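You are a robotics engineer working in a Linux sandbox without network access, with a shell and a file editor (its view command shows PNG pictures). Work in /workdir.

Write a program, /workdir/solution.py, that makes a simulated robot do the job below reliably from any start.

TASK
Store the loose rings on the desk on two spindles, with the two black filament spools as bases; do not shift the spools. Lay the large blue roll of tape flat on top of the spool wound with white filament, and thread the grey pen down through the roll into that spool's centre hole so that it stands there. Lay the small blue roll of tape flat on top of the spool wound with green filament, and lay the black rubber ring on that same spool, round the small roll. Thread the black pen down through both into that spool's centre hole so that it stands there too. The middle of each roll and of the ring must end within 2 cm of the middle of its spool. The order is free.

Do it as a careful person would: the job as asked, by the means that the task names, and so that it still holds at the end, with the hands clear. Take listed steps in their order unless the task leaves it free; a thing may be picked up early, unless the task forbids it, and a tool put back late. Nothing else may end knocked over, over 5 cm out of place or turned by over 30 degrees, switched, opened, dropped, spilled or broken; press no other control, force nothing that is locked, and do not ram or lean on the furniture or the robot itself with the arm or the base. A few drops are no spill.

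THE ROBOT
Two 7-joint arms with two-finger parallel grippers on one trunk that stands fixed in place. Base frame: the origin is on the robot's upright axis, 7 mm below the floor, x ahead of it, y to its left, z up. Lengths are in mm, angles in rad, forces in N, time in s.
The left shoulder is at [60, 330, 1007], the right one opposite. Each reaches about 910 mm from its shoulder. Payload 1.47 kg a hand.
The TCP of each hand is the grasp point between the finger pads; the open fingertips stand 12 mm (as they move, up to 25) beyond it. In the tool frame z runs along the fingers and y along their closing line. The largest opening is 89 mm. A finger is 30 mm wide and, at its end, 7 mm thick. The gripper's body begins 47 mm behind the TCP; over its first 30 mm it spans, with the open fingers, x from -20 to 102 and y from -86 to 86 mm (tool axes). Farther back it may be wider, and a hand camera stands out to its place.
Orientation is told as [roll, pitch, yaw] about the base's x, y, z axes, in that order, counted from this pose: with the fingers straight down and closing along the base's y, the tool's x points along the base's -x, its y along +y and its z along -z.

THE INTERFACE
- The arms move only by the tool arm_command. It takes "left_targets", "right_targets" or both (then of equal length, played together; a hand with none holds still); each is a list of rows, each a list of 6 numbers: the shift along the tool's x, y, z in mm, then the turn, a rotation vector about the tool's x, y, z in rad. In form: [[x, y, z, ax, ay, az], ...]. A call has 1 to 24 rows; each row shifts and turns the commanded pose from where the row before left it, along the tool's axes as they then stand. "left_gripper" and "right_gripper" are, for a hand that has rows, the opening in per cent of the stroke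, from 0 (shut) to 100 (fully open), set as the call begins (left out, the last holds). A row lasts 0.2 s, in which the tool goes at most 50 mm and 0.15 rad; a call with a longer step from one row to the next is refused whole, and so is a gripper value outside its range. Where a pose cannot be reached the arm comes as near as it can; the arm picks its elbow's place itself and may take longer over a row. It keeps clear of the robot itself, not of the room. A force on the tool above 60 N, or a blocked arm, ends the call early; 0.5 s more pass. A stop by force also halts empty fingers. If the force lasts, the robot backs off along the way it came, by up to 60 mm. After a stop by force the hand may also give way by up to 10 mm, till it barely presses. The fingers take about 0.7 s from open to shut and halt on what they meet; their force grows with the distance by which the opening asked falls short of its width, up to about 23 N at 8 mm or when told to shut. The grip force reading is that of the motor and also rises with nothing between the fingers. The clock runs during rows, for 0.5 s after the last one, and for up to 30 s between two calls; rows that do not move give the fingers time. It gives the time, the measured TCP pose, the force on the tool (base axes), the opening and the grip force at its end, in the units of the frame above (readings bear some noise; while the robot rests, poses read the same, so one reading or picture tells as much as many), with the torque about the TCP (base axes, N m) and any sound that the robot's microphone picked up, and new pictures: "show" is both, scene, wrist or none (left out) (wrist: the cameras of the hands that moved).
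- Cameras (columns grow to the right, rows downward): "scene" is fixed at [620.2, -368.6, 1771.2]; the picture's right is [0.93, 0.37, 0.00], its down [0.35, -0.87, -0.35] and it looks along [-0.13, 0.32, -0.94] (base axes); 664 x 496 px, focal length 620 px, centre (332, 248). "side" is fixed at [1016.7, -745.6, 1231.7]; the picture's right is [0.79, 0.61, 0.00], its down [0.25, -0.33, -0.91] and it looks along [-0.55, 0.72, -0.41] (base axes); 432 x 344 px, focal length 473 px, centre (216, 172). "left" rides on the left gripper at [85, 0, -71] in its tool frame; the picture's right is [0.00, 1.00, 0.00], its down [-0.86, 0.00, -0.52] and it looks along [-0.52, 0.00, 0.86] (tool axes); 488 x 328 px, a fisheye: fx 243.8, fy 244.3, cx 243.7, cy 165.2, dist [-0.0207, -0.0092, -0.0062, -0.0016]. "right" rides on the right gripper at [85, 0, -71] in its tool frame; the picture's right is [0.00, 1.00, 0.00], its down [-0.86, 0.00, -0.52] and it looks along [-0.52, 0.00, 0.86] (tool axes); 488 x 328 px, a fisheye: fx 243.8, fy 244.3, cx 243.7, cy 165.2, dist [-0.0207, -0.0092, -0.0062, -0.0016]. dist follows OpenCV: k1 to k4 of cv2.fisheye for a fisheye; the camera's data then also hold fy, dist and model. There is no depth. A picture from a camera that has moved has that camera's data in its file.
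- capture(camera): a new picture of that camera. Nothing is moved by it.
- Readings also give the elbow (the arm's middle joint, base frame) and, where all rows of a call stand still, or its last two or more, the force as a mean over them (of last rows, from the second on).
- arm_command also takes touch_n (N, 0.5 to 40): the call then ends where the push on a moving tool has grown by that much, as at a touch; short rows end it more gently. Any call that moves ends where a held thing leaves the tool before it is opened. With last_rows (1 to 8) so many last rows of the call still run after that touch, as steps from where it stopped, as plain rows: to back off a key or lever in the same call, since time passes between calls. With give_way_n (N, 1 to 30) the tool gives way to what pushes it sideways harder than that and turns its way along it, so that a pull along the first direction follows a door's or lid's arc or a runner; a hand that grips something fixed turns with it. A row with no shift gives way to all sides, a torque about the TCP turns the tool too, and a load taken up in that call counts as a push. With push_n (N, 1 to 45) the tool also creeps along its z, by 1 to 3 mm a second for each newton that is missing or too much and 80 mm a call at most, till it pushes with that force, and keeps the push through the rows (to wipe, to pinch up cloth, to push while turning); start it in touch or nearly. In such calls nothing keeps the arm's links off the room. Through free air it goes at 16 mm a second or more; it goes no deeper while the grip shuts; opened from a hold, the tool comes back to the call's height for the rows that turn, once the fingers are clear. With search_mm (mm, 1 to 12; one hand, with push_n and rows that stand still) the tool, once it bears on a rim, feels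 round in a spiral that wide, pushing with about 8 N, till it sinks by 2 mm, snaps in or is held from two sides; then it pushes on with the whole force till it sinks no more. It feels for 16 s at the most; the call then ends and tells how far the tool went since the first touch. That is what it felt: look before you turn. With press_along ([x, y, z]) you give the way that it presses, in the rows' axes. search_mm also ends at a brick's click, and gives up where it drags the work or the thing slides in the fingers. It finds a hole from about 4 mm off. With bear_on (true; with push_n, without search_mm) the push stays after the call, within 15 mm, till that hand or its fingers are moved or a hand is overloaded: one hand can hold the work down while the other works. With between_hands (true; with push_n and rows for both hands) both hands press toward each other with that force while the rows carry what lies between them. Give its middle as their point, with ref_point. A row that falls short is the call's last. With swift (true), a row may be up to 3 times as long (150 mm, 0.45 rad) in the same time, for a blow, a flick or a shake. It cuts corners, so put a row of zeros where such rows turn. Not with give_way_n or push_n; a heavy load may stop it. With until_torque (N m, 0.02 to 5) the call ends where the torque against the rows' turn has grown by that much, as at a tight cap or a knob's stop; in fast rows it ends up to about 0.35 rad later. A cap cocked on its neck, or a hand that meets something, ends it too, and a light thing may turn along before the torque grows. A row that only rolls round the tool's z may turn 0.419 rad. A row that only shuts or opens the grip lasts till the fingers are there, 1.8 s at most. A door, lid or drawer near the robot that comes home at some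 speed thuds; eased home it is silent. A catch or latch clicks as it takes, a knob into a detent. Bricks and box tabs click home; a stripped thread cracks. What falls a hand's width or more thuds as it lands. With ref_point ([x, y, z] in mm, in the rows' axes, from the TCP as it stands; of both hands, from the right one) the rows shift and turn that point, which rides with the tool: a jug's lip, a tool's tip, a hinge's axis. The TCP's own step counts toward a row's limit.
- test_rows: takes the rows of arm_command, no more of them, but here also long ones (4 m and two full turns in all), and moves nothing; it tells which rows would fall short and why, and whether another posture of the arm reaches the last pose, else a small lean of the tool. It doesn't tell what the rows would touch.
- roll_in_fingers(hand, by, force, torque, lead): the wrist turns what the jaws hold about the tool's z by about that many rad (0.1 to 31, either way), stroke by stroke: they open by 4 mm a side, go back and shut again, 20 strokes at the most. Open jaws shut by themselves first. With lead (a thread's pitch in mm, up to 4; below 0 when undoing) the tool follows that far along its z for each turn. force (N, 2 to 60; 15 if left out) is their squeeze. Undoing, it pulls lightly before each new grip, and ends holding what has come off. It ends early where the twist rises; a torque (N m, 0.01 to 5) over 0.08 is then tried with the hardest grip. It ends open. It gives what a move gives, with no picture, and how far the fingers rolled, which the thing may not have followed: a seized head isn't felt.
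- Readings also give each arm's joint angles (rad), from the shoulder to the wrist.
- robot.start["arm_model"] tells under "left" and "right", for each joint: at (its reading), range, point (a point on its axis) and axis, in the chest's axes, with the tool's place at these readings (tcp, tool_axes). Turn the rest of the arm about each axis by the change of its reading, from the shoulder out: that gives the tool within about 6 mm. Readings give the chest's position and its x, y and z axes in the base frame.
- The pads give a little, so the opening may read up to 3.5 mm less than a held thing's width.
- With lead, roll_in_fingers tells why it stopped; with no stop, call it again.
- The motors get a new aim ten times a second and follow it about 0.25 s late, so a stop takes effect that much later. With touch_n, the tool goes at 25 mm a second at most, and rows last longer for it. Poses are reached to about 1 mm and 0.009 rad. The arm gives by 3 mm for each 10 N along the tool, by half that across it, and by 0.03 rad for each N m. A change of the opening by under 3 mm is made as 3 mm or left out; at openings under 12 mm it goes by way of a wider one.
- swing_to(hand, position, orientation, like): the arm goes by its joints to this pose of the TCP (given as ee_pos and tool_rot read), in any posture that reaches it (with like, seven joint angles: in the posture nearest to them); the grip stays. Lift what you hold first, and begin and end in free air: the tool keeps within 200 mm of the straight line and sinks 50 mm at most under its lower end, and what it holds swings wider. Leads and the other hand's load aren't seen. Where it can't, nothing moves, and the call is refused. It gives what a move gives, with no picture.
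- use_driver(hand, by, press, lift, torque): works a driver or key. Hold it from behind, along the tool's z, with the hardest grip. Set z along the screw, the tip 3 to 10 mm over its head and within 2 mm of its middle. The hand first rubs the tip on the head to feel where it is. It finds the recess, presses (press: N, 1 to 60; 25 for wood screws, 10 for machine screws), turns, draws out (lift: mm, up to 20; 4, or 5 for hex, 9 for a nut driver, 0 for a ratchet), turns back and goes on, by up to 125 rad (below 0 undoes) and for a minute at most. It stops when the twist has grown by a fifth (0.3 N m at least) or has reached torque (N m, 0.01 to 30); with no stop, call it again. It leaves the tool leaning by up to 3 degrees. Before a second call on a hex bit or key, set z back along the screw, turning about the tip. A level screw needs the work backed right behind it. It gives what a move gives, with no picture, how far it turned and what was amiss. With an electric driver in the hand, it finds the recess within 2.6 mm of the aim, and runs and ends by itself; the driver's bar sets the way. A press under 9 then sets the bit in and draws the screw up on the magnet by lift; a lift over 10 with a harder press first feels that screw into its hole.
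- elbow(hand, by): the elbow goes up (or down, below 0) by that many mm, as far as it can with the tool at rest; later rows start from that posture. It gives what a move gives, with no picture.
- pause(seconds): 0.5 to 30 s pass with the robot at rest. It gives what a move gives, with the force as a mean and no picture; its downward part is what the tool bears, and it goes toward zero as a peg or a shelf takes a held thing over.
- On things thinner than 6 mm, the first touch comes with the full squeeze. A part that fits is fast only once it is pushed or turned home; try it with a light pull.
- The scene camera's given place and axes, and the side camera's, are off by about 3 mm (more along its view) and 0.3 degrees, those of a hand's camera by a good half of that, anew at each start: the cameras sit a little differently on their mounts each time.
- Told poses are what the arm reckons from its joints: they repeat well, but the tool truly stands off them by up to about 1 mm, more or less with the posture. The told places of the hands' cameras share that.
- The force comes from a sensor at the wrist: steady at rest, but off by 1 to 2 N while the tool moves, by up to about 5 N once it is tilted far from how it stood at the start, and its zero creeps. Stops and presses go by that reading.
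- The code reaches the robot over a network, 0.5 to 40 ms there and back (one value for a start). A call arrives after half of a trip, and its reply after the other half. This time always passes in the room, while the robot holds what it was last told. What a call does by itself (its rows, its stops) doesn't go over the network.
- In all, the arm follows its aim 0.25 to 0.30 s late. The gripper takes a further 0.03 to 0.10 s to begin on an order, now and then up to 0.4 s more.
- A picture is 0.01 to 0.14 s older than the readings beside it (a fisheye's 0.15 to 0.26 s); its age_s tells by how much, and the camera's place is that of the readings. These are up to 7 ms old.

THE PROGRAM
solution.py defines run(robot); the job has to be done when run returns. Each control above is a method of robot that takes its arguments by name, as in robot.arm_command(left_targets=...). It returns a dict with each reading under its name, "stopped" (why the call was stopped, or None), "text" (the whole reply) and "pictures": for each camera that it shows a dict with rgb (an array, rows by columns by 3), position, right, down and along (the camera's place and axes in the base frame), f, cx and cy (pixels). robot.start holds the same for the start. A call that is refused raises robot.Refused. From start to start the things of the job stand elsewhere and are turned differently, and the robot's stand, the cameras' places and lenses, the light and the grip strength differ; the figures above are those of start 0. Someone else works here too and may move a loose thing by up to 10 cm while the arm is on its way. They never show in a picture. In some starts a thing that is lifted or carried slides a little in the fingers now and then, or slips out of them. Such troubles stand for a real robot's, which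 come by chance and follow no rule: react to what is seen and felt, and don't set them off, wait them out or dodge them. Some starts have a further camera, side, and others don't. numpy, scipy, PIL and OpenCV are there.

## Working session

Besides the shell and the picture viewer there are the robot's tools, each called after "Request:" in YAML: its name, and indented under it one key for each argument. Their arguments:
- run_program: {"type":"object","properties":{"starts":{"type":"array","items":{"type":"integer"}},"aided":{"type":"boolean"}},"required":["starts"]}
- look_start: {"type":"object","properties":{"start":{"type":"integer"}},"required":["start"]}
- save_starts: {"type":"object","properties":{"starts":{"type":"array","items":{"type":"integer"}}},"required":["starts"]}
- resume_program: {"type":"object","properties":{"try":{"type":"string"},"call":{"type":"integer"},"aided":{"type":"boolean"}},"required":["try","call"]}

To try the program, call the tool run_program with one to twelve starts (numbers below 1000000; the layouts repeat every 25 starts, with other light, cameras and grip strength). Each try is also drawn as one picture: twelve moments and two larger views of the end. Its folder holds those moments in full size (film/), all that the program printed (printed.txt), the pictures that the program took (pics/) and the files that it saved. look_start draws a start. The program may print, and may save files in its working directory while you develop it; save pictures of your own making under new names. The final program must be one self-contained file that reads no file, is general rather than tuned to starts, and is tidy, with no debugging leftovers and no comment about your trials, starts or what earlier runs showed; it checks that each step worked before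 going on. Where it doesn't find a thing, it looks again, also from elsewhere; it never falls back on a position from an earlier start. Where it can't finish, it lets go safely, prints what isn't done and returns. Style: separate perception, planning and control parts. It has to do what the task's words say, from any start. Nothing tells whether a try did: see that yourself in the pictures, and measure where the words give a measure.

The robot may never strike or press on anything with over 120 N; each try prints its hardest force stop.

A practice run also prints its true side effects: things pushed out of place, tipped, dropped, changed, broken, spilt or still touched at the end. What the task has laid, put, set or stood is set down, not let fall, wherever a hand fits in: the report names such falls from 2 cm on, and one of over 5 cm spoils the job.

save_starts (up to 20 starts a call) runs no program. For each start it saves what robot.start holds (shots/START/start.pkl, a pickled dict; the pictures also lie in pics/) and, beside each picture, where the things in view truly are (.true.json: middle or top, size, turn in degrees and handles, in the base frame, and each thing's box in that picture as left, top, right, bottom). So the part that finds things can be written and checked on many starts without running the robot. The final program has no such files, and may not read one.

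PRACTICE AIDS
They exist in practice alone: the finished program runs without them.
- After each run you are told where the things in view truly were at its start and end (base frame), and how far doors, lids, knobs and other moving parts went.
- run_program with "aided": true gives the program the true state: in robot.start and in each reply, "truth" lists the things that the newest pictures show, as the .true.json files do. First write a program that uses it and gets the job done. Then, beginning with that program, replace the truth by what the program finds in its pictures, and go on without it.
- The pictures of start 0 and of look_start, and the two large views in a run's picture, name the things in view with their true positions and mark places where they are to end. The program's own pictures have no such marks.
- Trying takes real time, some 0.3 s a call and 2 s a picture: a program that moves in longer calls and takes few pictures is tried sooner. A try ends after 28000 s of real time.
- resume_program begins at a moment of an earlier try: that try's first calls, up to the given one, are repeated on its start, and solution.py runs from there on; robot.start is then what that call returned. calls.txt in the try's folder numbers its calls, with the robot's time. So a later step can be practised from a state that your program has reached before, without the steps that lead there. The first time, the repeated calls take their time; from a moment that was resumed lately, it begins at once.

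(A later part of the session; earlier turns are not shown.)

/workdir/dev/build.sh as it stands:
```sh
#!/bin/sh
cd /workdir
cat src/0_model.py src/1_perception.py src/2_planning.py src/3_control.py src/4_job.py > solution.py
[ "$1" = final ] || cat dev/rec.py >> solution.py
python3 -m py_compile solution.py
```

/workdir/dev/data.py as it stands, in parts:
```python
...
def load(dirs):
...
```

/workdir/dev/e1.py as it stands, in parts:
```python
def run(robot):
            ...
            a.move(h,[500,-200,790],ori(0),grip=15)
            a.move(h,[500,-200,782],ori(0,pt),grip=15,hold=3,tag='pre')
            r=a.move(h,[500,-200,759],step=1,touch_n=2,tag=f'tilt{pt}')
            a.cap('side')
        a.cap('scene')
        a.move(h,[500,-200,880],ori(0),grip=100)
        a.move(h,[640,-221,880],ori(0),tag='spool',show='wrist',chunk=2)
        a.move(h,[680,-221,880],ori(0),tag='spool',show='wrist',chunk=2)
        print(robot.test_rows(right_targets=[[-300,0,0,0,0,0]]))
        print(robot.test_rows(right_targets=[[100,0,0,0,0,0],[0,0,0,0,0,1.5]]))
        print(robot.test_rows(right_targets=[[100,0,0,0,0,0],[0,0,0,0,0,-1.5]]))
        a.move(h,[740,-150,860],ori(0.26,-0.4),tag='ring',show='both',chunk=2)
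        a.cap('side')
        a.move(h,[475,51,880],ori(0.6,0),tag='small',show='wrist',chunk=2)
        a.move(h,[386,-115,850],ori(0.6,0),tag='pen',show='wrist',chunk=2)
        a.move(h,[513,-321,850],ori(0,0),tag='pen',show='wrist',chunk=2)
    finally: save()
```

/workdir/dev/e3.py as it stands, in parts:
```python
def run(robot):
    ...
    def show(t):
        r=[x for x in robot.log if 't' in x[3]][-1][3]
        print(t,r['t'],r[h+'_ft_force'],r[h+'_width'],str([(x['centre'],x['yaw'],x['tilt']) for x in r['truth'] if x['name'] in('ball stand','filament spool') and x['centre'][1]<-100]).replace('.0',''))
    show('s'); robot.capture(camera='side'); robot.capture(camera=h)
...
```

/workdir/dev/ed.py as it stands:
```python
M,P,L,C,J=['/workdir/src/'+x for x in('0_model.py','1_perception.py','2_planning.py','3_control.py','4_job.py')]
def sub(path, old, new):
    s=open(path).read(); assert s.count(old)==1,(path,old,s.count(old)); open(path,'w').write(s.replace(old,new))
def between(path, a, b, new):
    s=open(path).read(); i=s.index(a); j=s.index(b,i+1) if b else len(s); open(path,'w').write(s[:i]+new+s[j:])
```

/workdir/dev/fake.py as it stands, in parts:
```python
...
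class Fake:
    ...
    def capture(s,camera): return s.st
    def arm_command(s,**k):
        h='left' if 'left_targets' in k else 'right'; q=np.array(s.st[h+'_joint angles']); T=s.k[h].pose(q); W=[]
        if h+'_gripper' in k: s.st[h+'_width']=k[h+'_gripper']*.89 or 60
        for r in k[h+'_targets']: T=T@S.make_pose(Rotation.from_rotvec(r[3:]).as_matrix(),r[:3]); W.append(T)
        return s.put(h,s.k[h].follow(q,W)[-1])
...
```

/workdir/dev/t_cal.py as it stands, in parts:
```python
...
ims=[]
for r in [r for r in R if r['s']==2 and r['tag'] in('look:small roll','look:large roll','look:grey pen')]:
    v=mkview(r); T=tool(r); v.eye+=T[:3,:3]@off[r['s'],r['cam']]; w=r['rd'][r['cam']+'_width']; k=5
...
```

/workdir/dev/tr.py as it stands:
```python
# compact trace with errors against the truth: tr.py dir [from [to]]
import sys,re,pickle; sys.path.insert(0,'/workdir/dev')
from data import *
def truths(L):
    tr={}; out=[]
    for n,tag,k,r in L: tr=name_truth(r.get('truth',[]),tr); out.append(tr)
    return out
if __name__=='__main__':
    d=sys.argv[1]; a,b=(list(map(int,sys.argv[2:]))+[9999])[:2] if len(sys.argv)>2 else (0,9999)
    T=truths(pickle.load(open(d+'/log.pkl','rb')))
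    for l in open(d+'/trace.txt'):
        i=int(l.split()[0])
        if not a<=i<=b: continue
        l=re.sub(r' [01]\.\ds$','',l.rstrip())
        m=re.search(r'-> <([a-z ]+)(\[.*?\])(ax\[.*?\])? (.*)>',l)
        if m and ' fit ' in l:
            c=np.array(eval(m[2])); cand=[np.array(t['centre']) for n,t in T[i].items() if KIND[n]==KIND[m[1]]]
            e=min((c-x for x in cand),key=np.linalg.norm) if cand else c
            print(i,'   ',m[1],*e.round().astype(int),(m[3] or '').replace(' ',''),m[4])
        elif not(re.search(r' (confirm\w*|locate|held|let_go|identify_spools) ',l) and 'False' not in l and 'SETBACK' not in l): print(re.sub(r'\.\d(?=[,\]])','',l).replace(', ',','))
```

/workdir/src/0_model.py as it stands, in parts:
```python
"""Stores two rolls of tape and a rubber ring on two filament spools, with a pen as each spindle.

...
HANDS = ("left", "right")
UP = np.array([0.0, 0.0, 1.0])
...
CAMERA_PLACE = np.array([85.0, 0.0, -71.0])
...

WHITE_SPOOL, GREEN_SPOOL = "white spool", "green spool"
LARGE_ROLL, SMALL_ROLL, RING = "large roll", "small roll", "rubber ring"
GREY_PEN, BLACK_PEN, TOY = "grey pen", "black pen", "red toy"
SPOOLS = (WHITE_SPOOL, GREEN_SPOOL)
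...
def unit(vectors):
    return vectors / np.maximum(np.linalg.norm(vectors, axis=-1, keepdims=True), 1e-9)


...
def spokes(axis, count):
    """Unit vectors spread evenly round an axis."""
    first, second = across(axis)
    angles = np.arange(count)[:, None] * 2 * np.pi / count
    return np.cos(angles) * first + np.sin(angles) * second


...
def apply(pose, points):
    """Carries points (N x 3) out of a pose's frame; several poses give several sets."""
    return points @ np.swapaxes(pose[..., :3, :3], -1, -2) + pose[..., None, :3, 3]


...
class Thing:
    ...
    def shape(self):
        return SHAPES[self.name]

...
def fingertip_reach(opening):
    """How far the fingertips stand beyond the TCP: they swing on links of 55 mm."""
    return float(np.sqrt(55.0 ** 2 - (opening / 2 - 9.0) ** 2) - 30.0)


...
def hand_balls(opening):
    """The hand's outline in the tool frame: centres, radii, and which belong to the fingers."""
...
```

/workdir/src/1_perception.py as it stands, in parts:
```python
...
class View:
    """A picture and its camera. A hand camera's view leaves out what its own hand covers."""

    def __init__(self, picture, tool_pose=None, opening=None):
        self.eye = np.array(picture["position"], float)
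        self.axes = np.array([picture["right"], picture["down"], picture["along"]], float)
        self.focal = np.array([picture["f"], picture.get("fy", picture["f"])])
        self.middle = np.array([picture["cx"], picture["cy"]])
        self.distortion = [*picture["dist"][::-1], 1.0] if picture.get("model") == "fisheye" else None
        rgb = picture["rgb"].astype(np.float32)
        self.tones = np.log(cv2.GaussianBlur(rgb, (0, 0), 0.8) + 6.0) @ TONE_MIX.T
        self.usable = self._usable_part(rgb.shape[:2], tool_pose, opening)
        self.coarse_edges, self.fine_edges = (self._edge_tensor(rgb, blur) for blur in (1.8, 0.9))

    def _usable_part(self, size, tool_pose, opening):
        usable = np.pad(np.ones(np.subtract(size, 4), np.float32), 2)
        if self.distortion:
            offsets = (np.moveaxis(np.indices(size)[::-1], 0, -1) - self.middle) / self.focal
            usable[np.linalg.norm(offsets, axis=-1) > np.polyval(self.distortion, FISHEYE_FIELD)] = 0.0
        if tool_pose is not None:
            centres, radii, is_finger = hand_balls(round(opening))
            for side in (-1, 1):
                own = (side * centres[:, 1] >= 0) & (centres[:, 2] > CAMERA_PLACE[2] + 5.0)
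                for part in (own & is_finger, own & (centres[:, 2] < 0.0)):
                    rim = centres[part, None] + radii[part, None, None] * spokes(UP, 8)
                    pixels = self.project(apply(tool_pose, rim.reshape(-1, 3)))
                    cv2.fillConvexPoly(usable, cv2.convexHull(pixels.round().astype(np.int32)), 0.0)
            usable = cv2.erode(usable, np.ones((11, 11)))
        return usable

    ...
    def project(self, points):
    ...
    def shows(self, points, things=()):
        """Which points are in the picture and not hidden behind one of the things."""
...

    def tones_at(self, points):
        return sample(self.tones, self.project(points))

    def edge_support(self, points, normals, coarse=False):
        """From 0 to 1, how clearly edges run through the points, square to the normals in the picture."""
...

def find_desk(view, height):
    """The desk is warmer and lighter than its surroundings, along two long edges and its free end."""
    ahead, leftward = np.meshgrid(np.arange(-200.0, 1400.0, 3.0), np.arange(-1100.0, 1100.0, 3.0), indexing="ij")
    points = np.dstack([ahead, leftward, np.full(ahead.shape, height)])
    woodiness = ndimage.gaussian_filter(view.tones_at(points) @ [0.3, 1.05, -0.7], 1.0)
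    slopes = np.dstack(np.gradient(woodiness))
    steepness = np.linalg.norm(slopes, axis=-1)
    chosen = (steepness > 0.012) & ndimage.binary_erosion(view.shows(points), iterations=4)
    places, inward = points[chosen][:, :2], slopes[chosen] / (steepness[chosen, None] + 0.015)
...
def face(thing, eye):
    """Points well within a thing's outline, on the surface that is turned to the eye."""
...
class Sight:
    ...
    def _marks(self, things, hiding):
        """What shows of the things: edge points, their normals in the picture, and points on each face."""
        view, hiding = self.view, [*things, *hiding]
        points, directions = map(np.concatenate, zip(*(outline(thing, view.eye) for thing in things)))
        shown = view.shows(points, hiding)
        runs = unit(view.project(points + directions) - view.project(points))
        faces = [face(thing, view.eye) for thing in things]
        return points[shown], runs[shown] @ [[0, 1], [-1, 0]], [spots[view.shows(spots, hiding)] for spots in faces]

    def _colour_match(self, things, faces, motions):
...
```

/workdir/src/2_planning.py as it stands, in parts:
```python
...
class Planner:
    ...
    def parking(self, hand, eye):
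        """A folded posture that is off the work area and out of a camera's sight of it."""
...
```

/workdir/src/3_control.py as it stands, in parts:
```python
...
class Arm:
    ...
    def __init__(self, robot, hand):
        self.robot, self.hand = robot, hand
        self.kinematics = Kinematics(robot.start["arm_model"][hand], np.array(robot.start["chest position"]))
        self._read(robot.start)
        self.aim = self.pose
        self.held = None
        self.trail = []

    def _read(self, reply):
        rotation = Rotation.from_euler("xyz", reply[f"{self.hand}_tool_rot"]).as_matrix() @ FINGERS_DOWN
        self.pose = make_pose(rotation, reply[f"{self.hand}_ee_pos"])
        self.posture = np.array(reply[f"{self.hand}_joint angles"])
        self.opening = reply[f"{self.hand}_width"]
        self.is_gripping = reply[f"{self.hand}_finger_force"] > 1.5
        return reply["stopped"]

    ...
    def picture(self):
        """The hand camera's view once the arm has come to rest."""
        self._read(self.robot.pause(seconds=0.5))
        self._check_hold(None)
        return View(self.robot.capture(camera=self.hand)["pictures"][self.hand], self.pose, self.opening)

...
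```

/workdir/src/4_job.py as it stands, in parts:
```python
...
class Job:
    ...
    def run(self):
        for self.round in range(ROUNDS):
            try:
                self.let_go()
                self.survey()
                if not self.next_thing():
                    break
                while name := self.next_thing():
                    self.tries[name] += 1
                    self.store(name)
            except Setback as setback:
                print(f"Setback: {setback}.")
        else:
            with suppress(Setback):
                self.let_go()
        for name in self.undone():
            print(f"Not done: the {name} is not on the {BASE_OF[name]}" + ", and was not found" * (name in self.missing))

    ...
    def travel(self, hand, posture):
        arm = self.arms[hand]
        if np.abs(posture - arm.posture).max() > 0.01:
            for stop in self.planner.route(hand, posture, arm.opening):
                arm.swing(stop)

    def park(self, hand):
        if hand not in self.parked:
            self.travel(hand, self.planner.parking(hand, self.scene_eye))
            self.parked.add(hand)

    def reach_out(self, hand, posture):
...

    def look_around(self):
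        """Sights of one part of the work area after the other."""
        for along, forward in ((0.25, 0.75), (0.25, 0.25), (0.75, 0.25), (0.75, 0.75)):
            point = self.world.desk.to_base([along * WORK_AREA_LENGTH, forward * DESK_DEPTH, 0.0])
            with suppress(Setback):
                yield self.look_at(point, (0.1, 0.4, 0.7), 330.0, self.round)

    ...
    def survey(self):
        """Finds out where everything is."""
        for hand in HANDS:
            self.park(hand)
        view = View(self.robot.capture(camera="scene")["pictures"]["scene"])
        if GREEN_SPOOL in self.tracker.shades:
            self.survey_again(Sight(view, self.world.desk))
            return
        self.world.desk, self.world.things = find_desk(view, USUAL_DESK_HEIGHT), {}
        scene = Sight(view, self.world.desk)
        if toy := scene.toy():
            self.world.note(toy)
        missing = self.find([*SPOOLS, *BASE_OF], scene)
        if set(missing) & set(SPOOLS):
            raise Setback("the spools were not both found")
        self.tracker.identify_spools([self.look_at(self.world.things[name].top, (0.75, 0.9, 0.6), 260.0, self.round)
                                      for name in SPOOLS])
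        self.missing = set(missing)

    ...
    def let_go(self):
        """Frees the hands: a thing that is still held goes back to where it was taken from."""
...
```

```bash
cd /workdir && python3 - <<'E'
exec(open('/workdir/dev/ed.py').read())
sub(P,'''    """A picture and its camera. A hand camera's view leaves out what its own hand covers."""

    def __init__(self, picture, tool_pose=None, opening=None):''','''    """A picture and its camera."""

    def __init__(self, picture):''')
sub(P,'self._usable_part(rgb.shape[:2], tool_pose, opening)','self._usable_part(rgb.shape[:2])')
sub(P,'def _usable_part(self, size, tool_pose, opening):','def _usable_part(self, size):')
between(P,'        if tool_pose is not None:','        return usable','')
sub(P,'def find_desk(','''class HandCamera:
    """Makes views of a hand camera's pictures, in which the fingertips tell how it sits on its mount."""

    # The ends of a fingertip's edges: across the finger, outward from its pad, forward from its end.
    FINGERTIP_EDGES = np.array([
        [(15, 2.8, -1.7), (15, 6.2, -1.7)], [(15, 7.2, -2), (15, 7.2, -17)],
        [(15, 8, -19.5), (15, 10, -19.5)], [(15, 10.9, -22), (15, 10.9, -38)],
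        [(-12, 0, -2), (12, 0, -2)], [(-14.2, 0, -4), (-14.2, 0, -30)]])

    def __init__(self):
        self.offsets = []

    def view(self, picture, tool_pose, opening):
        view = View(picture)
        offset, support = self._offset(view, tool_pose, opening)
        if support > 0.38:
            self.offsets.append(offset)
        if self.offsets:
            view.eye += tool_pose[:3, :3] @ np.median(self.offsets, 0)
        self._leave_out_hand(view, tool_pose, opening)
        return view

    def _offset(self, view, tool_pose, opening):
        """The camera's offset from its told place, in the tool frame, and how well the picture bears it out."""
        edges = self.FINGERTIP_EDGES + [0.0, opening / 2, fingertip_reach(opening)]
        starts, ends = np.moveaxis(apply(tool_pose, np.concatenate([edges, edges * [1, -1, 1]])), 1, 0)
        points = np.concatenate(np.linspace(starts, ends, 6))
        normals = view.normals(points, np.tile(unit(ends - starts), (6, 1)))
        best = np.zeros(3)
        for step in (1.2, 0.3):
            trials = best + step * np.array(list(product(range(-5, 6), repeat=3)))
            support = view.edge_support(points - (trials @ tool_pose[:3, :3].T)[:, None], normals, step > 1).mean(1)
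            best = trials[np.argmax(support - 0.0005 * (trials ** 2).sum(1))]
        return best, support.max()

    @staticmethod
    def _leave_out_hand(view, tool_pose, opening):
        centres, radii, is_finger = hand_balls(round(opening))
        for side in (-1, 1):
            own = (side * centres[:, 1] >= 0) & (centres[:, 2] > CAMERA_PLACE[2] + 5.0)
            for part in (own & is_finger, own & (centres[:, 2] < 0.0)):
                rim = centres[part, None] + radii[part, None, None] * spokes(UP, 8)
                pixels = view.project(apply(tool_pose, rim.reshape(-1, 3)))
                cv2.fillConvexPoly(view.usable, cv2.convexHull(pixels.round().astype(np.int32)), 0.0)
        view.usable = cv2.erode(view.usable, np.ones((7, 7)))


def find_desk(''')
sub(P,'''    def tones_at(self, points):''','''    def normals(self, points, directions):
        """The normals, in the picture, of lines that run through the points in these directions."""
        return unit(self.project(points + directions) - self.project(points)) @ [[0, 1], [-1, 0]]

    def tones_at(self, points):''')
sub(P,'''        runs = unit(view.project(points + directions) - view.project(points))
        faces = [face(thing, view.eye) for thing in things]
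        return points[shown], runs[shown] @ [[0, 1], [-1, 0]], [spots[view.shows(spots, hiding)] for spots in faces]
''','''        faces = [spots[view.shows(spots, hiding)] for spots in (face(thing, view.eye) for thing in things)]
        return points[shown], view.normals(points, directions)[shown], faces
''')
sub(C,'''        return View(self.robot.capture(camera=self.hand)["pictures"][self.hand], self.pose, self.opening)''','''        return self.camera.view(self.robot.capture(camera=self.hand)["pictures"][self.hand], self.pose, self.opening)''')
sub(C,'self.robot, self.hand = robot, hand','self.robot, self.hand, self.camera = robot, hand, HandCamera()')
sub(J,'''        else:
            with suppress(Setback):
                self.let_go()
''','''        with suppress(Setback):
            self.let_go()
            self.park(*HANDS)
''')
sub(J,'''    def park(self, hand):
        if hand not in self.parked:
            self.travel(hand, self.planner.parking(hand, self.scene_eye))
            self.parked.add(hand)
''','''    def park(self, *hands):
        for hand in hands:
            if hand not in self.parked:
                self.travel(hand, self.planner.parking(hand, self.scene_eye))
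                self.parked.add(hand)
''')
sub(J,'''        for hand in HANDS:
            self.park(hand)
''','''        self.park(*HANDS)
''')
E
dev/build.sh
cat > dev/res.py <<'E'
# outcome and weakest sightings of runs
import sys,re,pickle,glob; sys.path.insert(0,'/workdir/dev')
from tr import *
for d in sorted(sys.argv[1:],key=lambda d:(d[:8],int(d.split('start')[-1]))):
    L=pickle.load(open(d+'/log.pkl','rb')); T=truths(L); o=[]
    if T[-1]:
        c=lambda n,i=-1:np.array(T[i][n]['centre']); i0=min(i for i,t in enumerate(T) if 'green spool' in t)
        o=['%.0f'%np.linalg.norm((c(n)-c(b))[:2])+('!z' if abs(c(n)[2]-c(b)[2]-z)>3.5 else '') for n,b,z in(('small roll','green spool',29.5),('rubber ring','green spool',30),('large roll','white spool',32.5),('black pen','green spool',48),('grey pen','white spool',48))]+['sp']+['%.0f'%np.linalg.norm(c(n)-c(n,i0)) for n in('white spool','green spool')]
    t=open(d+'/trace.txt').read()
    print(d[5:],len(L),*o,'| repick',len(re.findall(r'pick_up.*False',t)),'relower',len(re.findall(r'lower.*False',t)),'around',sum('look_around' in x[1] and x[0]=='capture' for x in L),'unconf',[m for m in re.findall(r'(\d+) +confirm \[(\w+).*False',t)],'|',open(d+'/printed.txt').read().replace('Setback: the ','').replace('\n',' ')[:400])
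E
```

```text
(no output)
```

Request:
run_program:
  starts: [1,3,4,13,5,11]
  aided: true

```text
start 1: the program ran to its end; ended at 597 s after 405 calls; force stops 0; side effects: none; picture: runs/017_start1/film.png
truly, at the start (base frame, mm): masking tape middle [299.0, 668.0, 756.0], turned 85.0 degrees; filament spool middle [489.0, 411.0, 764.0], turned -168.0 degrees; pen middle [352.0, 308.0, 748.0], turned 118.0 degrees; insulating tape middle [306.0, 540.0, 753.0], turned -99.0 degrees; filament spool middle [649.0, 394.0, 764.0], turned 1.0 degrees; ball stand middle [646.0, 604.0, 754.0], turned 1.0 degrees; pen middle [566.0, 291.0, 748.0], turned -171.0 degrees; flannel shirt middle [-147.0, 752.0, 1443.0], turned 0.0 degrees
truly, at the end (base frame, mm): masking tape middle [491.0, 409.0, 796.0], turned 39.0 degrees; filament spool middle [489.0, 411.0, 764.0], turned -168.0 degrees; pen middle [344.0, 308.0, 748.0], turned 122.0 degrees; insulating tape middle [650.0, 393.0, 793.0], turned -134.0 degrees; filament spool middle [649.0, 394.0, 764.0], turned 1.0 degrees; ball stand middle [645.0, 400.0, 794.0], turned -14.0 degrees; pen middle [649.0, 394.0, 814.0], turned -151.0 degrees; flannel shirt middle [-147.0, 752.0, 1443.0], turned 0.0 degrees
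truly, parts that move: keyboard one key slides from 0 (shut) to 3 (open) mm: -0 at the start, -0 to -0 on the way, -0 at the end; keyboard letter q key slides from 0 (shut) to 3 (open) mm: -0 at the start, -0 to -0 on the way, -0 at the end; keyboard two key slides from 0 (shut) to 3 (open) mm: -0 at the start, -0 to -0 on the way, -0 at the end; keyboard letter a key slides from 0 (shut) to 3 (open) mm: -0 at the start, -0 to -0 on the way, -0 at the end; keyboard letter w key slides from 0 (shut) to 3 (open) mm: -0 at the start, -0 to -0 on the way, -0 at the end; keyboard esc key slides from 0 (shut) to 3 (open) mm: -0 at the start, -0 to -0 on the way, -0 at the end; keyboard letter z key slides from 0 (shut) to 3 (open) mm: -0 at the start, -0 to -0 on the way, -0 at the end; keyboard three key slides from 0 (shut) to 3 (open) mm: -0 at the start, -0 to -0 on the way, -0 at the end
Setback: the right arm did not get through: it fell short.
Setback: the right arm did not get through: it fell short.
Setback: the right arm did not get through: it fell short.
Setback: the right arm did not get through: it fell short.
Setback: the right arm did not get through: it fell short.
Setback: the right arm did not get through: it fell short.
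Setback: the right arm did not get through: it fell short.
Setback: the right arm did not get through: it fell short.
Setback: the right arm did not get through: it fell short.
Not done: the grey pen is not on the white spool

start 3: the program ran to its end; ended at 156 s after 103 calls; force stops 0; side effects: insulating tape tipped; filament green was pushed out of place; picture: runs/017_start3/film.png
truly, at the start (base frame, mm): masking tape middle [614.0, 327.0, 750.0], turned 141.0 degrees; filament spool middle [586.0, 24.0, 757.0], turned -41.0 degrees; pen middle [375.0, -11.0, 742.0], turned -122.0 degrees; insulating tape middle [499.0, 177.0, 747.0], turned 15.0 degrees; filament spool middle [588.0, -201.0, 757.0], turned 45.0 degrees; ball stand middle [806.0, 18.0, 747.0], turned -41.0 degrees; pen middle [368.0, 56.0, 742.0], turned 42.0 degrees
truly, at the end (base frame, mm): masking tape middle [614.0, 327.0, 750.0], turned 141.0 degrees; filament spool middle [586.0, 24.0, 757.0], turned -41.0 degrees; pen middle [375.0, -11.0, 742.0], turned -122.0 degrees; insulating tape middle [293.0, -498.0, 493.0], turned -87.0 degrees; filament spool middle [409.0, -328.0, 539.0], turned -97.0 degrees; ball stand middle [805.0, 15.0, 747.0], turned -42.0 degrees; pen middle [368.0, 56.0, 742.0], turned 42.0 degrees; keyboard esc key middle [724.0, -279.0, 752.0], slid to -0.0 (shut 0.0, open 3.0); keyboard one key middle [773.0, -216.0, 752.0], slid to -0.0 (shut 0.0, open 3.0); keyboard letter q key middle [765.0, -235.0, 752.0], slid to -0.0 (shut 0.0, open 3.0); keyboard letter a key middle [755.0, -253.0, 752.0], slid to -0.0 (shut 0.0, open 3.0); keyboard letter z key middle [748.0, -273.0, 752.0], slid to -0.0 (shut 0.0, open 3.0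); keyboard two key middle [787.0, -229.0, 752.0], slid to -0.0 (shut 0.0, open 3.0); keyboard letter w key middle [779.0, -249.0, 752.0], slid to -0.0 (shut 0.0, open 3.0); keyboard letter s key middle [769.0, -267.0, 752.0], slid to -0.0 (shut 0.0, open 3.0); keyboard letter x key middle [762.0, -286.0, 752.0], slid to -0.0 (shut 0.0, open 3.0)
truly, parts that move: keyboard one key slides from 0 (shut) to 3 (open) mm: -0 at the start, -0 to -0 on the way, -0 at the end; keyboard letter q key slides from 0 (shut) to 3 (open) mm: -0 at the start, -0 to -0 on the way, -0 at the end; keyboard letter a key slides from 0 (shut) to 3 (open) mm: -0 at the start, -0 to -0 on the way, -0 at the end; keyboard esc key slides from 0 (shut) to 3 (open) mm: -0 at the start, -0 to -0 on the way, -0 at the end; keyboard two key slides from 0 (shut) to 3 (open) mm: -0 at the start, -0 to -0 on the way, -0 at the end; keyboard letter z key slides from 0 (shut) to 3 (open) mm: -0 at the start, -0 to -0 on the way, -0 at the end; keyboard letter w key slides from 0 (shut) to 3 (open) mm: -0 at the start, -0 to -0 on the way, -0 at the end; keyboard letter s key slides from 0 (shut) to 3 (open) mm: -0 at the start, -0 to -0 on the way, -0 at the end
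Setback: the green spool is no longer where it was.
Setback: the spools were not both found.
Setback: the spools were not both found.
Setback: the left arm has no clear way.
Setback: the left arm has no clear way.
Setback: the left arm has no clear way.
Setback: the left arm has no clear way.
Setback: the left arm has no clear way.
Setback: the left arm has no clear way.
Setback: the left arm has no clear way.
Setback: the left arm has no clear way.
Setback: the left arm has no clear way.
Setback: the left arm has no clear way.
Setback: the left arm has no clear way.
Setback: the left arm has no clear way.
Setback: the left arm has no clear way.
Setback: the left arm has no clear way.
Setback: the left arm has no clear way.
Setback: the left arm has no clear way.
Setback: the left arm has no clear way.
Setback: the left arm has no clear way.
Setback: the left arm has no clear way.
Setback: the left arm has no clear way.
Setback: the left arm has no clear way.
Setback: the left arm has no clear way.
Setback: the left arm has no clear way.
Setback: the left arm has no clear way.
Setback: the left arm has no clear way.
Setback: the left arm has no clear way.
Setback: the left arm has no clear way.
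Not done: the small roll is not on the green spool, and was not found
Not done: the rubber ring is not on the green spool
Not done: the large roll is not on the white spool
Not done: the black pen is not on the green spool
Not done: the grey pen is not on the white spool

start 4: the program ran to its end; ended at 389 s after 289 calls; force stops 0; side effects: none; picture: runs/017_start4/film.png
truly, at the start (base frame, mm): masking tape middle [626.0, 230.0, 750.0], turned -39.0 degrees; filament spool middle [595.0, -17.0, 758.0], turned -128.0 degrees; pen middle [466.0, 13.0, 742.0], turned 72.0 degrees; insulating tape middle [564.0, 125.0, 747.0], turned 47.0 degrees; filament spool middle [674.0, -135.0, 758.0], turned 140.0 degrees; ball stand middle [822.0, 38.0, 748.0], turned -43.0 degrees; pen middle [583.0, -192.0, 742.0], turned -27.0 degrees; flannel shirt middle [296.0, 634.0, 1437.0], turned -39.0 degrees
truly, at the end (base frame, mm): masking tape middle [593.0, -18.0, 790.0], turned -64.0 degrees; filament spool middle [595.0, -17.0, 758.0], turned -128.0 degrees; pen middle [594.0, -20.0, 808.0], turned 80.0 degrees; insulating tape middle [674.0, -136.0, 787.0], turned 20.0 degrees; filament spool middle [674.0, -134.0, 758.0], turned 140.0 degrees; ball stand middle [669.0, -153.0, 788.0], turned -78.0 degrees; pen middle [665.0, -125.0, 807.0], turned -47.0 degrees; rubber stress toy middle [746.0, 147.0, 764.0], turned -39.0 degrees; keyboard one key middle [789.0, -219.0, 753.0], slid to -0.0 (shut 0.0, open 3.0); keyboard letter q key middle [782.0, -239.0, 753.0], slid to -0.0 (shut 0.0, open 3.0); keyboard two key middle [803.0, -232.0, 753.0], slid to -0.0 (shut 0.0, open 3.0); keyboard letter a key middle [773.0, -258.0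, 753.0], slid to -0.0 (shut 0.0, open 3.0); keyboard letter w key middle [796.0, -252.0, 753.0], slid to -0.0 (shut 0.0, open 3.0); computer middle [962.0, -79.0, 762.0], turned -39.0 degrees; keyboard three key middle [818.0, -245.0, 753.0], slid to -0.0 (shut 0.0, open 3.0); keyboard esc key middle [743.0, -284.0, 753.0], slid to -0.0 (shut 0.0, open 3.0)
truly, parts that move: keyboard one key slides from 0 (shut) to 3 (open) mm: -0 at the start, -0 to -0 on the way, -0 at the end; keyboard letter q key slides from 0 (shut) to 3 (open) mm: -0 at the start, -0 to -0 on the way, -0 at the end; keyboard two key slides from 0 (shut) to 3 (open) mm: -0 at the start, -0 to -0 on the way, -0 at the end; keyboard letter a key slides from 0 (shut) to 3 (open) mm: -0 at the start, -0 to -0 on the way, -0 at the end; keyboard esc key slides from 0 (shut) to 3 (open) mm: -0 at the start, -0 to -0 on the way, -0 at the end; keyboard letter w key slides from 0 (shut) to 3 (open) mm: -0 at the start, -0 to -0 on the way, -0 at the end; keyboard letter z key slides from 0 (shut) to 3 (open) mm: -0 at the start, -0 to -0 on the way, -0 at the end; keyboard three key slides from 0 (shut) to 3 (open) mm: -0 at the start, -0 to -0 on the way, -0 at the end
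Setback: the rubber ring is not seen where it was set down.
Setback: the large roll slipped.
Setback: the rubber ring is no longer where it was.
Setback: the rubber ring is no longer where it was.
Setback: the rubber ring is no longer where it was.
Setback: the rubber ring is no longer where it was.
Setback: the rubber ring is no longer where it was.
Setback: the rubber ring is no longer where it was.
Setback: the rubber ring is no longer where it was.
Setback: the rubber ring is no longer where it was.
Setback: the left arm has no clear way.
Setback: the left arm has no clear way.
Setback: the left arm has no clear way.
Setback: the left arm has no clear way.
Setback: the left arm has no clear way.
Setback: the left arm has no clear way.
Setback: the left arm has no clear way.
Setback: the left arm has no clear way.
Setback: the left arm has no clear way.
Setback: the left arm has no clear way.
Setback: the left arm has no clear way.
Setback: the left arm has no clear way.
Setback: the left arm has no clear way.
Setback: the left arm has no clear way.
Setback: the left arm has no clear way.
Setback: the left arm has no clear way.
Setback: the left arm has no clear way.
Setback: the left arm has no clear way.
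Setback: the left arm has no clear way.
Not done: the rubber ring is not on the green spool

start 13: the program ran to its end; ended at 261 s after 194 calls; force stops 0; side effects: none; picture: runs/017_start13/film.png
truly, at the start (base frame, mm): masking tape middle [634.0, 30.0, 756.0], turned -92.0 degrees; filament spool middle [513.0, -133.0, 763.0], turned 137.0 degrees; pen middle [519.0, 77.0, 748.0], turned -151.0 degrees; insulating tape middle [375.0, -76.0, 753.0], turned -32.0 degrees; filament spool middle [644.0, -322.0, 763.0], turned 87.0 degrees; ball stand middle [792.0, -194.0, 753.0], turned 52.0 degrees; pen middle [447.0, -243.0, 748.0], turned -78.0 degrees
truly, at the end (base frame, mm): masking tape middle [513.0, -131.0, 796.0], turned -107.0 degrees; filament spool middle [513.0, -133.0, 763.0], turned 137.0 degrees; pen middle [513.0, -134.0, 813.0], turned 152.0 degrees; insulating tape middle [643.0, -321.0, 793.0], turned -66.0 degrees; filament spool middle [643.0, -321.0, 763.0], turned 87.0 degrees; ball stand middle [638.0, -327.0, 793.0], turned 49.0 degrees; pen middle [643.0, -323.0, 813.0], turned 101.0 degrees; flannel shirt middle [427.0, 552.0, 1443.0], turned -49.0 degrees
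truly, parts that move: keyboard esc key slides from 0 (shut) to 3 (open) mm: -0 at the start, -0 to -0 on the way, -0 at the end; keyboard letter a key slides from 0 (shut) to 3 (open) mm: -0 at the start, -0 to -0 on the way, -0 at the end; keyboard letter q key slides from 0 (shut) to 3 (open) mm: -0 at the start, -0 to -0 on the way, -0 at the end; keyboard letter z key slides from 0 (shut) to 3 (open) mm: -0 at the start, -0 to -0 on the way, -0 at the end; keyboard one key slides from 0 (shut) to 3 (open) mm: -0 at the start, -0 to -0 on the way, -0 at the end; keyboard letter s key slides from 0 (shut) to 3 (open) mm: -0 at the start, -0 to -0 on the way, -0 at the end; keyboard letter w key slides from 0 (shut) to 3 (open) mm: -0 at the start, -0 to -0 on the way, -0 at the end; keyboard two key slides from 0 (shut) to 3 (open) mm: -0 at the start, -0 to -0 on the way, -0 at the end
Setback: the black pen slipped.

start 5: the program ran to its end; ended at 230 s after 159 calls; force stops 0; side effects: none; picture: runs/017_start5/film.png
truly, at the start (base frame, mm): masking tape middle [588.0, 158.0, 753.0], turned -114.0 degrees; filament spool middle [586.0, -67.0, 761.0], turned -46.0 degrees; pen middle [383.0, -64.0, 745.0], turned 170.0 degrees; insulating tape middle [459.0, 64.0, 750.0], turned 142.0 degrees; filament spool middle [581.0, -334.0, 761.0], turned -27.0 degrees; ball stand middle [786.0, -87.0, 751.0], turned 42.0 degrees; pen middle [514.0, -161.0, 745.0], turned 107.0 degrees; flannel shirt middle [368.0, 587.0, 1440.0], turned -46.0 degrees; keyboard esc key middle [697.0, -380.0, 756.0], slid to -0.0 (shut 0.0, open 3.0); keyboard letter z key middle [721.0, -376.0, 756.0], slid to -0.0 (shut 0.0, open 3.0); keyboard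 letter a key middle [731.0, -357.0, 756.0], slid to -0.0 (shut 0.0, open 3.0); keyboard letter x key middle [734.0, -391.0, 756.0], slid to -0.0 (shut 0.0, open 3.0); keyboard letter q key middle [742.0, -340.0, 756.0], slid to -0.0 (shut 0.0, open 3.0); keyboard letter s key middle [743.0, -372.0, 756.0], slid to -0.0 (shut 0.0, open 3.0); keyboard letter c key middle [747.0, -406.0, 756.0], slid to -0.0 (shut 0.0, open 3.0); keyboard one key middle [751.0, -322.0, 756.0], slid to -0.0 (shut 0.0, open 3.0)
truly, at the end (base frame, mm): masking tape middle [584.0, -68.0, 793.0], turned -136.0 degrees; filament spool middle [586.0, -67.0, 761.0], turned -46.0 degrees; pen middle [586.0, -66.0, 811.0], turned 160.0 degrees; insulating tape middle [580.0, -333.0, 790.0], turned 98.0 degrees; filament spool middle [581.0, -334.0, 761.0], turned -27.0 degrees; ball stand middle [582.0, -326.0, 791.0], turned -129.0 degrees; pen middle [580.0, -333.0, 811.0], turned 162.0 degrees; flannel shirt middle [368.0, 587.0, 1440.0], turned -46.0 degrees
truly, parts that move: keyboard esc key slides from 0 (shut) to 3 (open) mm: -0 at the start, -0 to -0 on the way, -0 at the end; keyboard letter z key slides from 0 (shut) to 3 (open) mm: -0 at the start, -0 to -0 on the way, -0 at the end; keyboard letter a key slides from 0 (shut) to 3 (open) mm: -0 at the start, -0 to -0 on the way, -0 at the end; keyboard letter x key slides from 0 (shut) to 3 (open) mm: -0 at the start, -0 to -0 on the way, -0 at the end; keyboard letter q key slides from 0 (shut) to 3 (open) mm: -0 at the start, -0 to -0 on the way, -0 at the end; keyboard letter s key slides from 0 (shut) to 3 (open) mm: -0 at the start, -0 to -0 on the way, -0 at the end; keyboard letter c key slides from 0 (shut) to 3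 (open) mm: -0 at the start, -0 to -0 on the way, -0 at the end; keyboard one key slides from 0 (shut) to 3 (open) mm: -0 at the start, -0 to -0 on the way, -0 at the end

start 11: the program ran to its end; ended at 221 s after 156 calls; force stops 0; side effects: none; picture: runs/017_start11/film.png
truly, at the start (base frame, mm): masking tape middle [668.0, 236.0, 746.0], turned 33.0 degrees; filament spool middle [602.0, 17.0, 754.0], turned -147.0 degrees; pen middle [402.0, 18.0, 738.0], turned 90.0 degrees; insulating tape middle [486.0, 167.0, 743.0], turned -84.0 degrees; filament spool middle [674.0, -148.0, 754.0], turned 152.0 degrees; ball stand middle [839.0, -36.0, 744.0], turned -41.0 degrees; pen middle [461.0, -179.0, 738.0], turned 106.0 degrees; flannel shirt middle [335.0, 624.0, 1433.0], turned -44.0 degrees; keyboard esc key middle [701.0, -330.0, 749.0], slid to -0.0 (shut 0.0, open 3.0); keyboard letter z key middle [725.0, -325.0, 749.0], slid to -0.0 (shut 0.0, open 3.0); keyboard letter a key middle [734.0, -306.0, 749.0], slid to -0.0 (shut 0.0, open 3.0); keyboard letter q key middle [744.0, -288.0, 749.0], slid to -0.0 (shut 0.0, open 3.0); keyboard one key middle [753.0, -269.0, 749.0], slid to -0.0 (shut 0.0, open 3.0)
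truly, at the end (base frame, mm): masking tape middle [601.0, 15.0, 786.0], turned 13.0 degrees; filament spool middle [602.0, 17.0, 754.0], turned -147.0 degrees; pen middle [602.0, 17.0, 804.0], turned -80.0 degrees; insulating tape middle [673.0, -147.0, 783.0], turned -120.0 degrees; filament spool middle [674.0, -148.0, 754.0], turned 152.0 degrees; ball stand middle [670.0, -153.0, 784.0], turned 39.0 degrees; pen middle [674.0, -146.0, 804.0], turned -160.0 degrees; flannel shirt middle [335.0, 624.0, 1433.0], turned -44.0 degrees
truly, parts that move: keyboard esc key slides from 0 (shut) to 3 (open) mm: -0 at the start, -0 to -0 on the way, -0 at the end; keyboard letter z key slides from 0 (shut) to 3 (open) mm: -0 at the start, -0 to -0 on the way, -0 at the end; keyboard letter a key slides from 0 (shut) to 3 (open) mm: -0 at the start, -0 to -0 on the way, -0 at the end; keyboard letter q key slides from 0 (shut) to 3 (open) mm: -0 at the start, -0 to -0 on the way, -0 at the end; keyboard one key slides from 0 (shut) to 3 (open) mm: -0 at the start, -0 to -0 on the way, -0 at the end; keyboard two key slides from 0 (shut) to 3 (open) mm: -0 at the start, -0 to -0 on the way, -0 at the end; keyboard letter w key slides from 0 (shut) to 3 (open) mm: -0 at the start, -0 to -0 on the way, -0 at the end; keyboard three key slides from 0 (shut) to 3 (open) mm: -0 at the start, -0 to -0 on the way, -0 at the end
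```

```bash
cd /workdir && python3 dev/res.py runs/017_*
```

```text
017_start1 406 1 7 3 0 178!z sp 0 0 | repick 0 relower 0 around 0 unconf [('224', 'green'), ('227', 'green'), ('401', 'green'), ('401', 'black')] | right arm did not get through: it fell short. right arm did not get through: it fell short. right arm did not get through: it fell short. right arm did not get through: it fell short. right arm did not get through: it fell short. right arm did not get through: it fell short. right arm did not get through: it fell short. right arm did not get through: it fell short. right arm did not get through: i
017_start3 104 206!z 524!z 304!z 386!z 214!z sp 0 309 | repick 0 relower 0 around 8 unconf [('65', 'green'), ('65', 'small'), ('68', 'green'), ('68', 'small'), ('88', 'green'), ('88', 'small'), ('91', 'green'), ('91', 'small')] | green spool is no longer where it was. spools were not both found. spools were not both found. left arm has no clear way. left arm has no clear way. left arm has no clear way. left arm has no clear way. left arm has no clear way. left arm has no clear way. left arm has no clear way. left arm has no clear way. left arm has no clear way. left arm has no clear way. left arm has no clear way. left arm
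017_start4 289 2 20 2 13 3 sp 0 1 | repick 0 relower 2 around 0 unconf [('60', 'rubber'), ('141', 'green')] | rubber ring is not seen where it was set down. large roll slipped. rubber ring is no longer where it was. rubber ring is no longer where it was. rubber ring is no longer where it was. rubber ring is no longer where it was. rubber ring is no longer where it was. rubber ring is no longer where it was. rubber ring is no longer where it was. rubber ring is no longer where it was. left arm has no clear
017_start5 160 1 8 2 1 1 sp 0 0 | repick 0 relower 0 around 0 unconf [('89', 'grey'), ('155', 'green')] | 
017_start11 157 1 6 2 2 0 sp 0 0 | repick 0 relower 0 around 0 unconf [] | 
017_start13 195 0 8 2 2 1 sp 0 1 | repick 2 relower 0 around 0 unconf [('13', 'black'), ('122', 'black')] | black pen slipped. 
```

```bash
cd /workdir && cat > dev/calls.py <<'E'
import sys,pickle; sys.path.insert(0,'/workdir/dev')
from tr import *
d=sys.argv[1]; a,b=map(int,sys.argv[2:4]); L=pickle.load(open(d+'/log.pkl','rb')); T=truths(L)
for i in range(a,min(b+1,len(L))):
    n,tag,k,r=L[i]
    if n in('capture',): continue
    h=k.get('hand') or ('left' if 'left_targets' in k else 'right' if 'right_targets' in k else None)
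    ch=[f"{m}{np.array(t['centre']).astype(int).tolist()}t{t['tilt']:.0f}".replace(', ',',') for m,t in T[i].items() if m in T[i-1] and (np.abs(np.subtract(t['centre'],T[i-1][m]['centre'])).max()>1 or abs(t['tilt']-T[i-1][m]['tilt'])>1)]
    if h: print(i,r['t'],'<'.join([x for x in tag.split('<') if x[0]!='_'][:2]),h[0],np.round(r[h+'_ee_pos']).astype(int),'w',r[h+'_width'],'g',r[h+'_finger_force'],'F',np.round(r[h+'_ft_force']).astype(int),(r['stopped'] or '')[11:65].replace(f'({h} hand)',''),*ch)
    elif ch: print(i,n,*ch)
E
python3 dev/calls.py runs/017_start3 27 58; python3 dev/tr.py runs/017_start3 33 54
```

```text
28 44.5 glide<lower r [ 587 -200  822] w 60.1 g 18.9 F [ 0  0 -1]  small roll[588,-200,807]t0
29 46.0 feel<lower r [ 588 -201  806] w 60.1 g 18.8 F [ 0  0 -1]  small roll[588,-200,791]t0
30 48.1 feel<lower r [ 588 -200  802] w 60.1 g 18.6 F [0 0 1] row 8 : the force on the tool changed by a small roll[588,-200,787]t0
31 49.3 set_opening<release r [ 588 -200  802] w 71.5 g 0.0 F [0 0 0] 
32 51.2 glide<release r [ 588 -201  922] w 71.5 g 0.0 F [0 0 0] 
35 54.9 swing<travel r [ 323 -356 1077] w 71.5 g 0.1 F [0 0 0] 
36 57.7 swing<travel l [740  46 875] w 88.8 g 0.2 F [0 0 0] 
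37 59.0 set_opening<pick_up l [740  46 876] w 41.6 g 0.1 F [0 0 0] 
40 61.8 glide<pick_up l [749   6 801] w 41.6 g 0.1 F [0 0 0] 
43 64.8 feel<descend l [748   5 770] w 41.6 g 0.1 F [0 0 0] 
44 67.3 feel<descend l [748   6 765] w 41.6 g 0.0 F [0 0 1] row 10 : the force on the tool changed by a
45 68.0 glide<descend l [749   6 766] w 41.6 g 0.0 F [0 0 0] 
48 70.8 set_opening<pick_up l [749   6 767] w 20.4 g 9.0 F [0 0 0]  rubber ring[807,15,748]t1
49 71.8 set_opening<pick_up l [749   6 767] w 20.4 g 8.5 F [0 0 0] 
50 73.7 glide<put_down l [749   6 846] w 19.2 g 4.5 F [0 0 0]  rubber ring[793,17,785]t40
51 78.2 glide<put_down l [ 525 -186  846] w 19.6 g 4.7 F [-1  0  1]  rubber ring[570,-194,784]t39 small roll[293,-498,493]t113 green spool[409,-328,539]t180
34     small roll 0 0 0  v1.39 e0.99 c1.00
34  put_down [small roll[588,-197,784]] -> None
34 store [small roll] -> None
34  grasp [rubber ring[807,19,744] rubber ring[587,-200,784]] -> G(left cost2.2 lean28 o42 [750,8,766])
39     rubber ring 0 0 -1  v1.00 e0.91 c1.00
39   adjusted [G(left cost2.2 lean28 o42 [750,8,766]) rubber ring[587,-200,784]] -> G(left cost2.2 lean28 o42 [748,6,766])
42     rubber ring 0 0 0  v0.89 e0.88 c1.00
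44    set_desk_height [736.19] -> None
45   descend [G(left cost2.2 lean28 o42 [748,6,766])] -> True
47     rubber ring 0 0 0  v0.83 e0.81 c1.00
49  pick_up [G(left cost2.2 lean28 o42 [750,8,766]) rubber ring[587,-200,784]] -> True
53     green spool -8 -225 -2  v1.48 e0.16 c0.14
53  put_down [rubber ring[587,-200,784]] -> SETBACK the green spool is no longer where it was
53 store [rubber ring] -> SETBACK the green spool is no longer where it wasTraceback (most recent call last):
  File "/workdir/dev/calls.py", line 9, in <module>
    if h: print(i,r['t'],'<'.join([x for x in tag.split('<') if x[0]!='_'][:2]),h[0],np.round(r[h+'_ee_pos']).astype(int),'w',r[h+'_width'],'g',r[h+'_finger_force'],'F',np.round(r[h+'_ft_force']).astype(int),(r['stopped'] or '')[11:65].replace(f'({h} hand)',''),*ch)
                                                                ~^^^
IndexError: string index out of range
```

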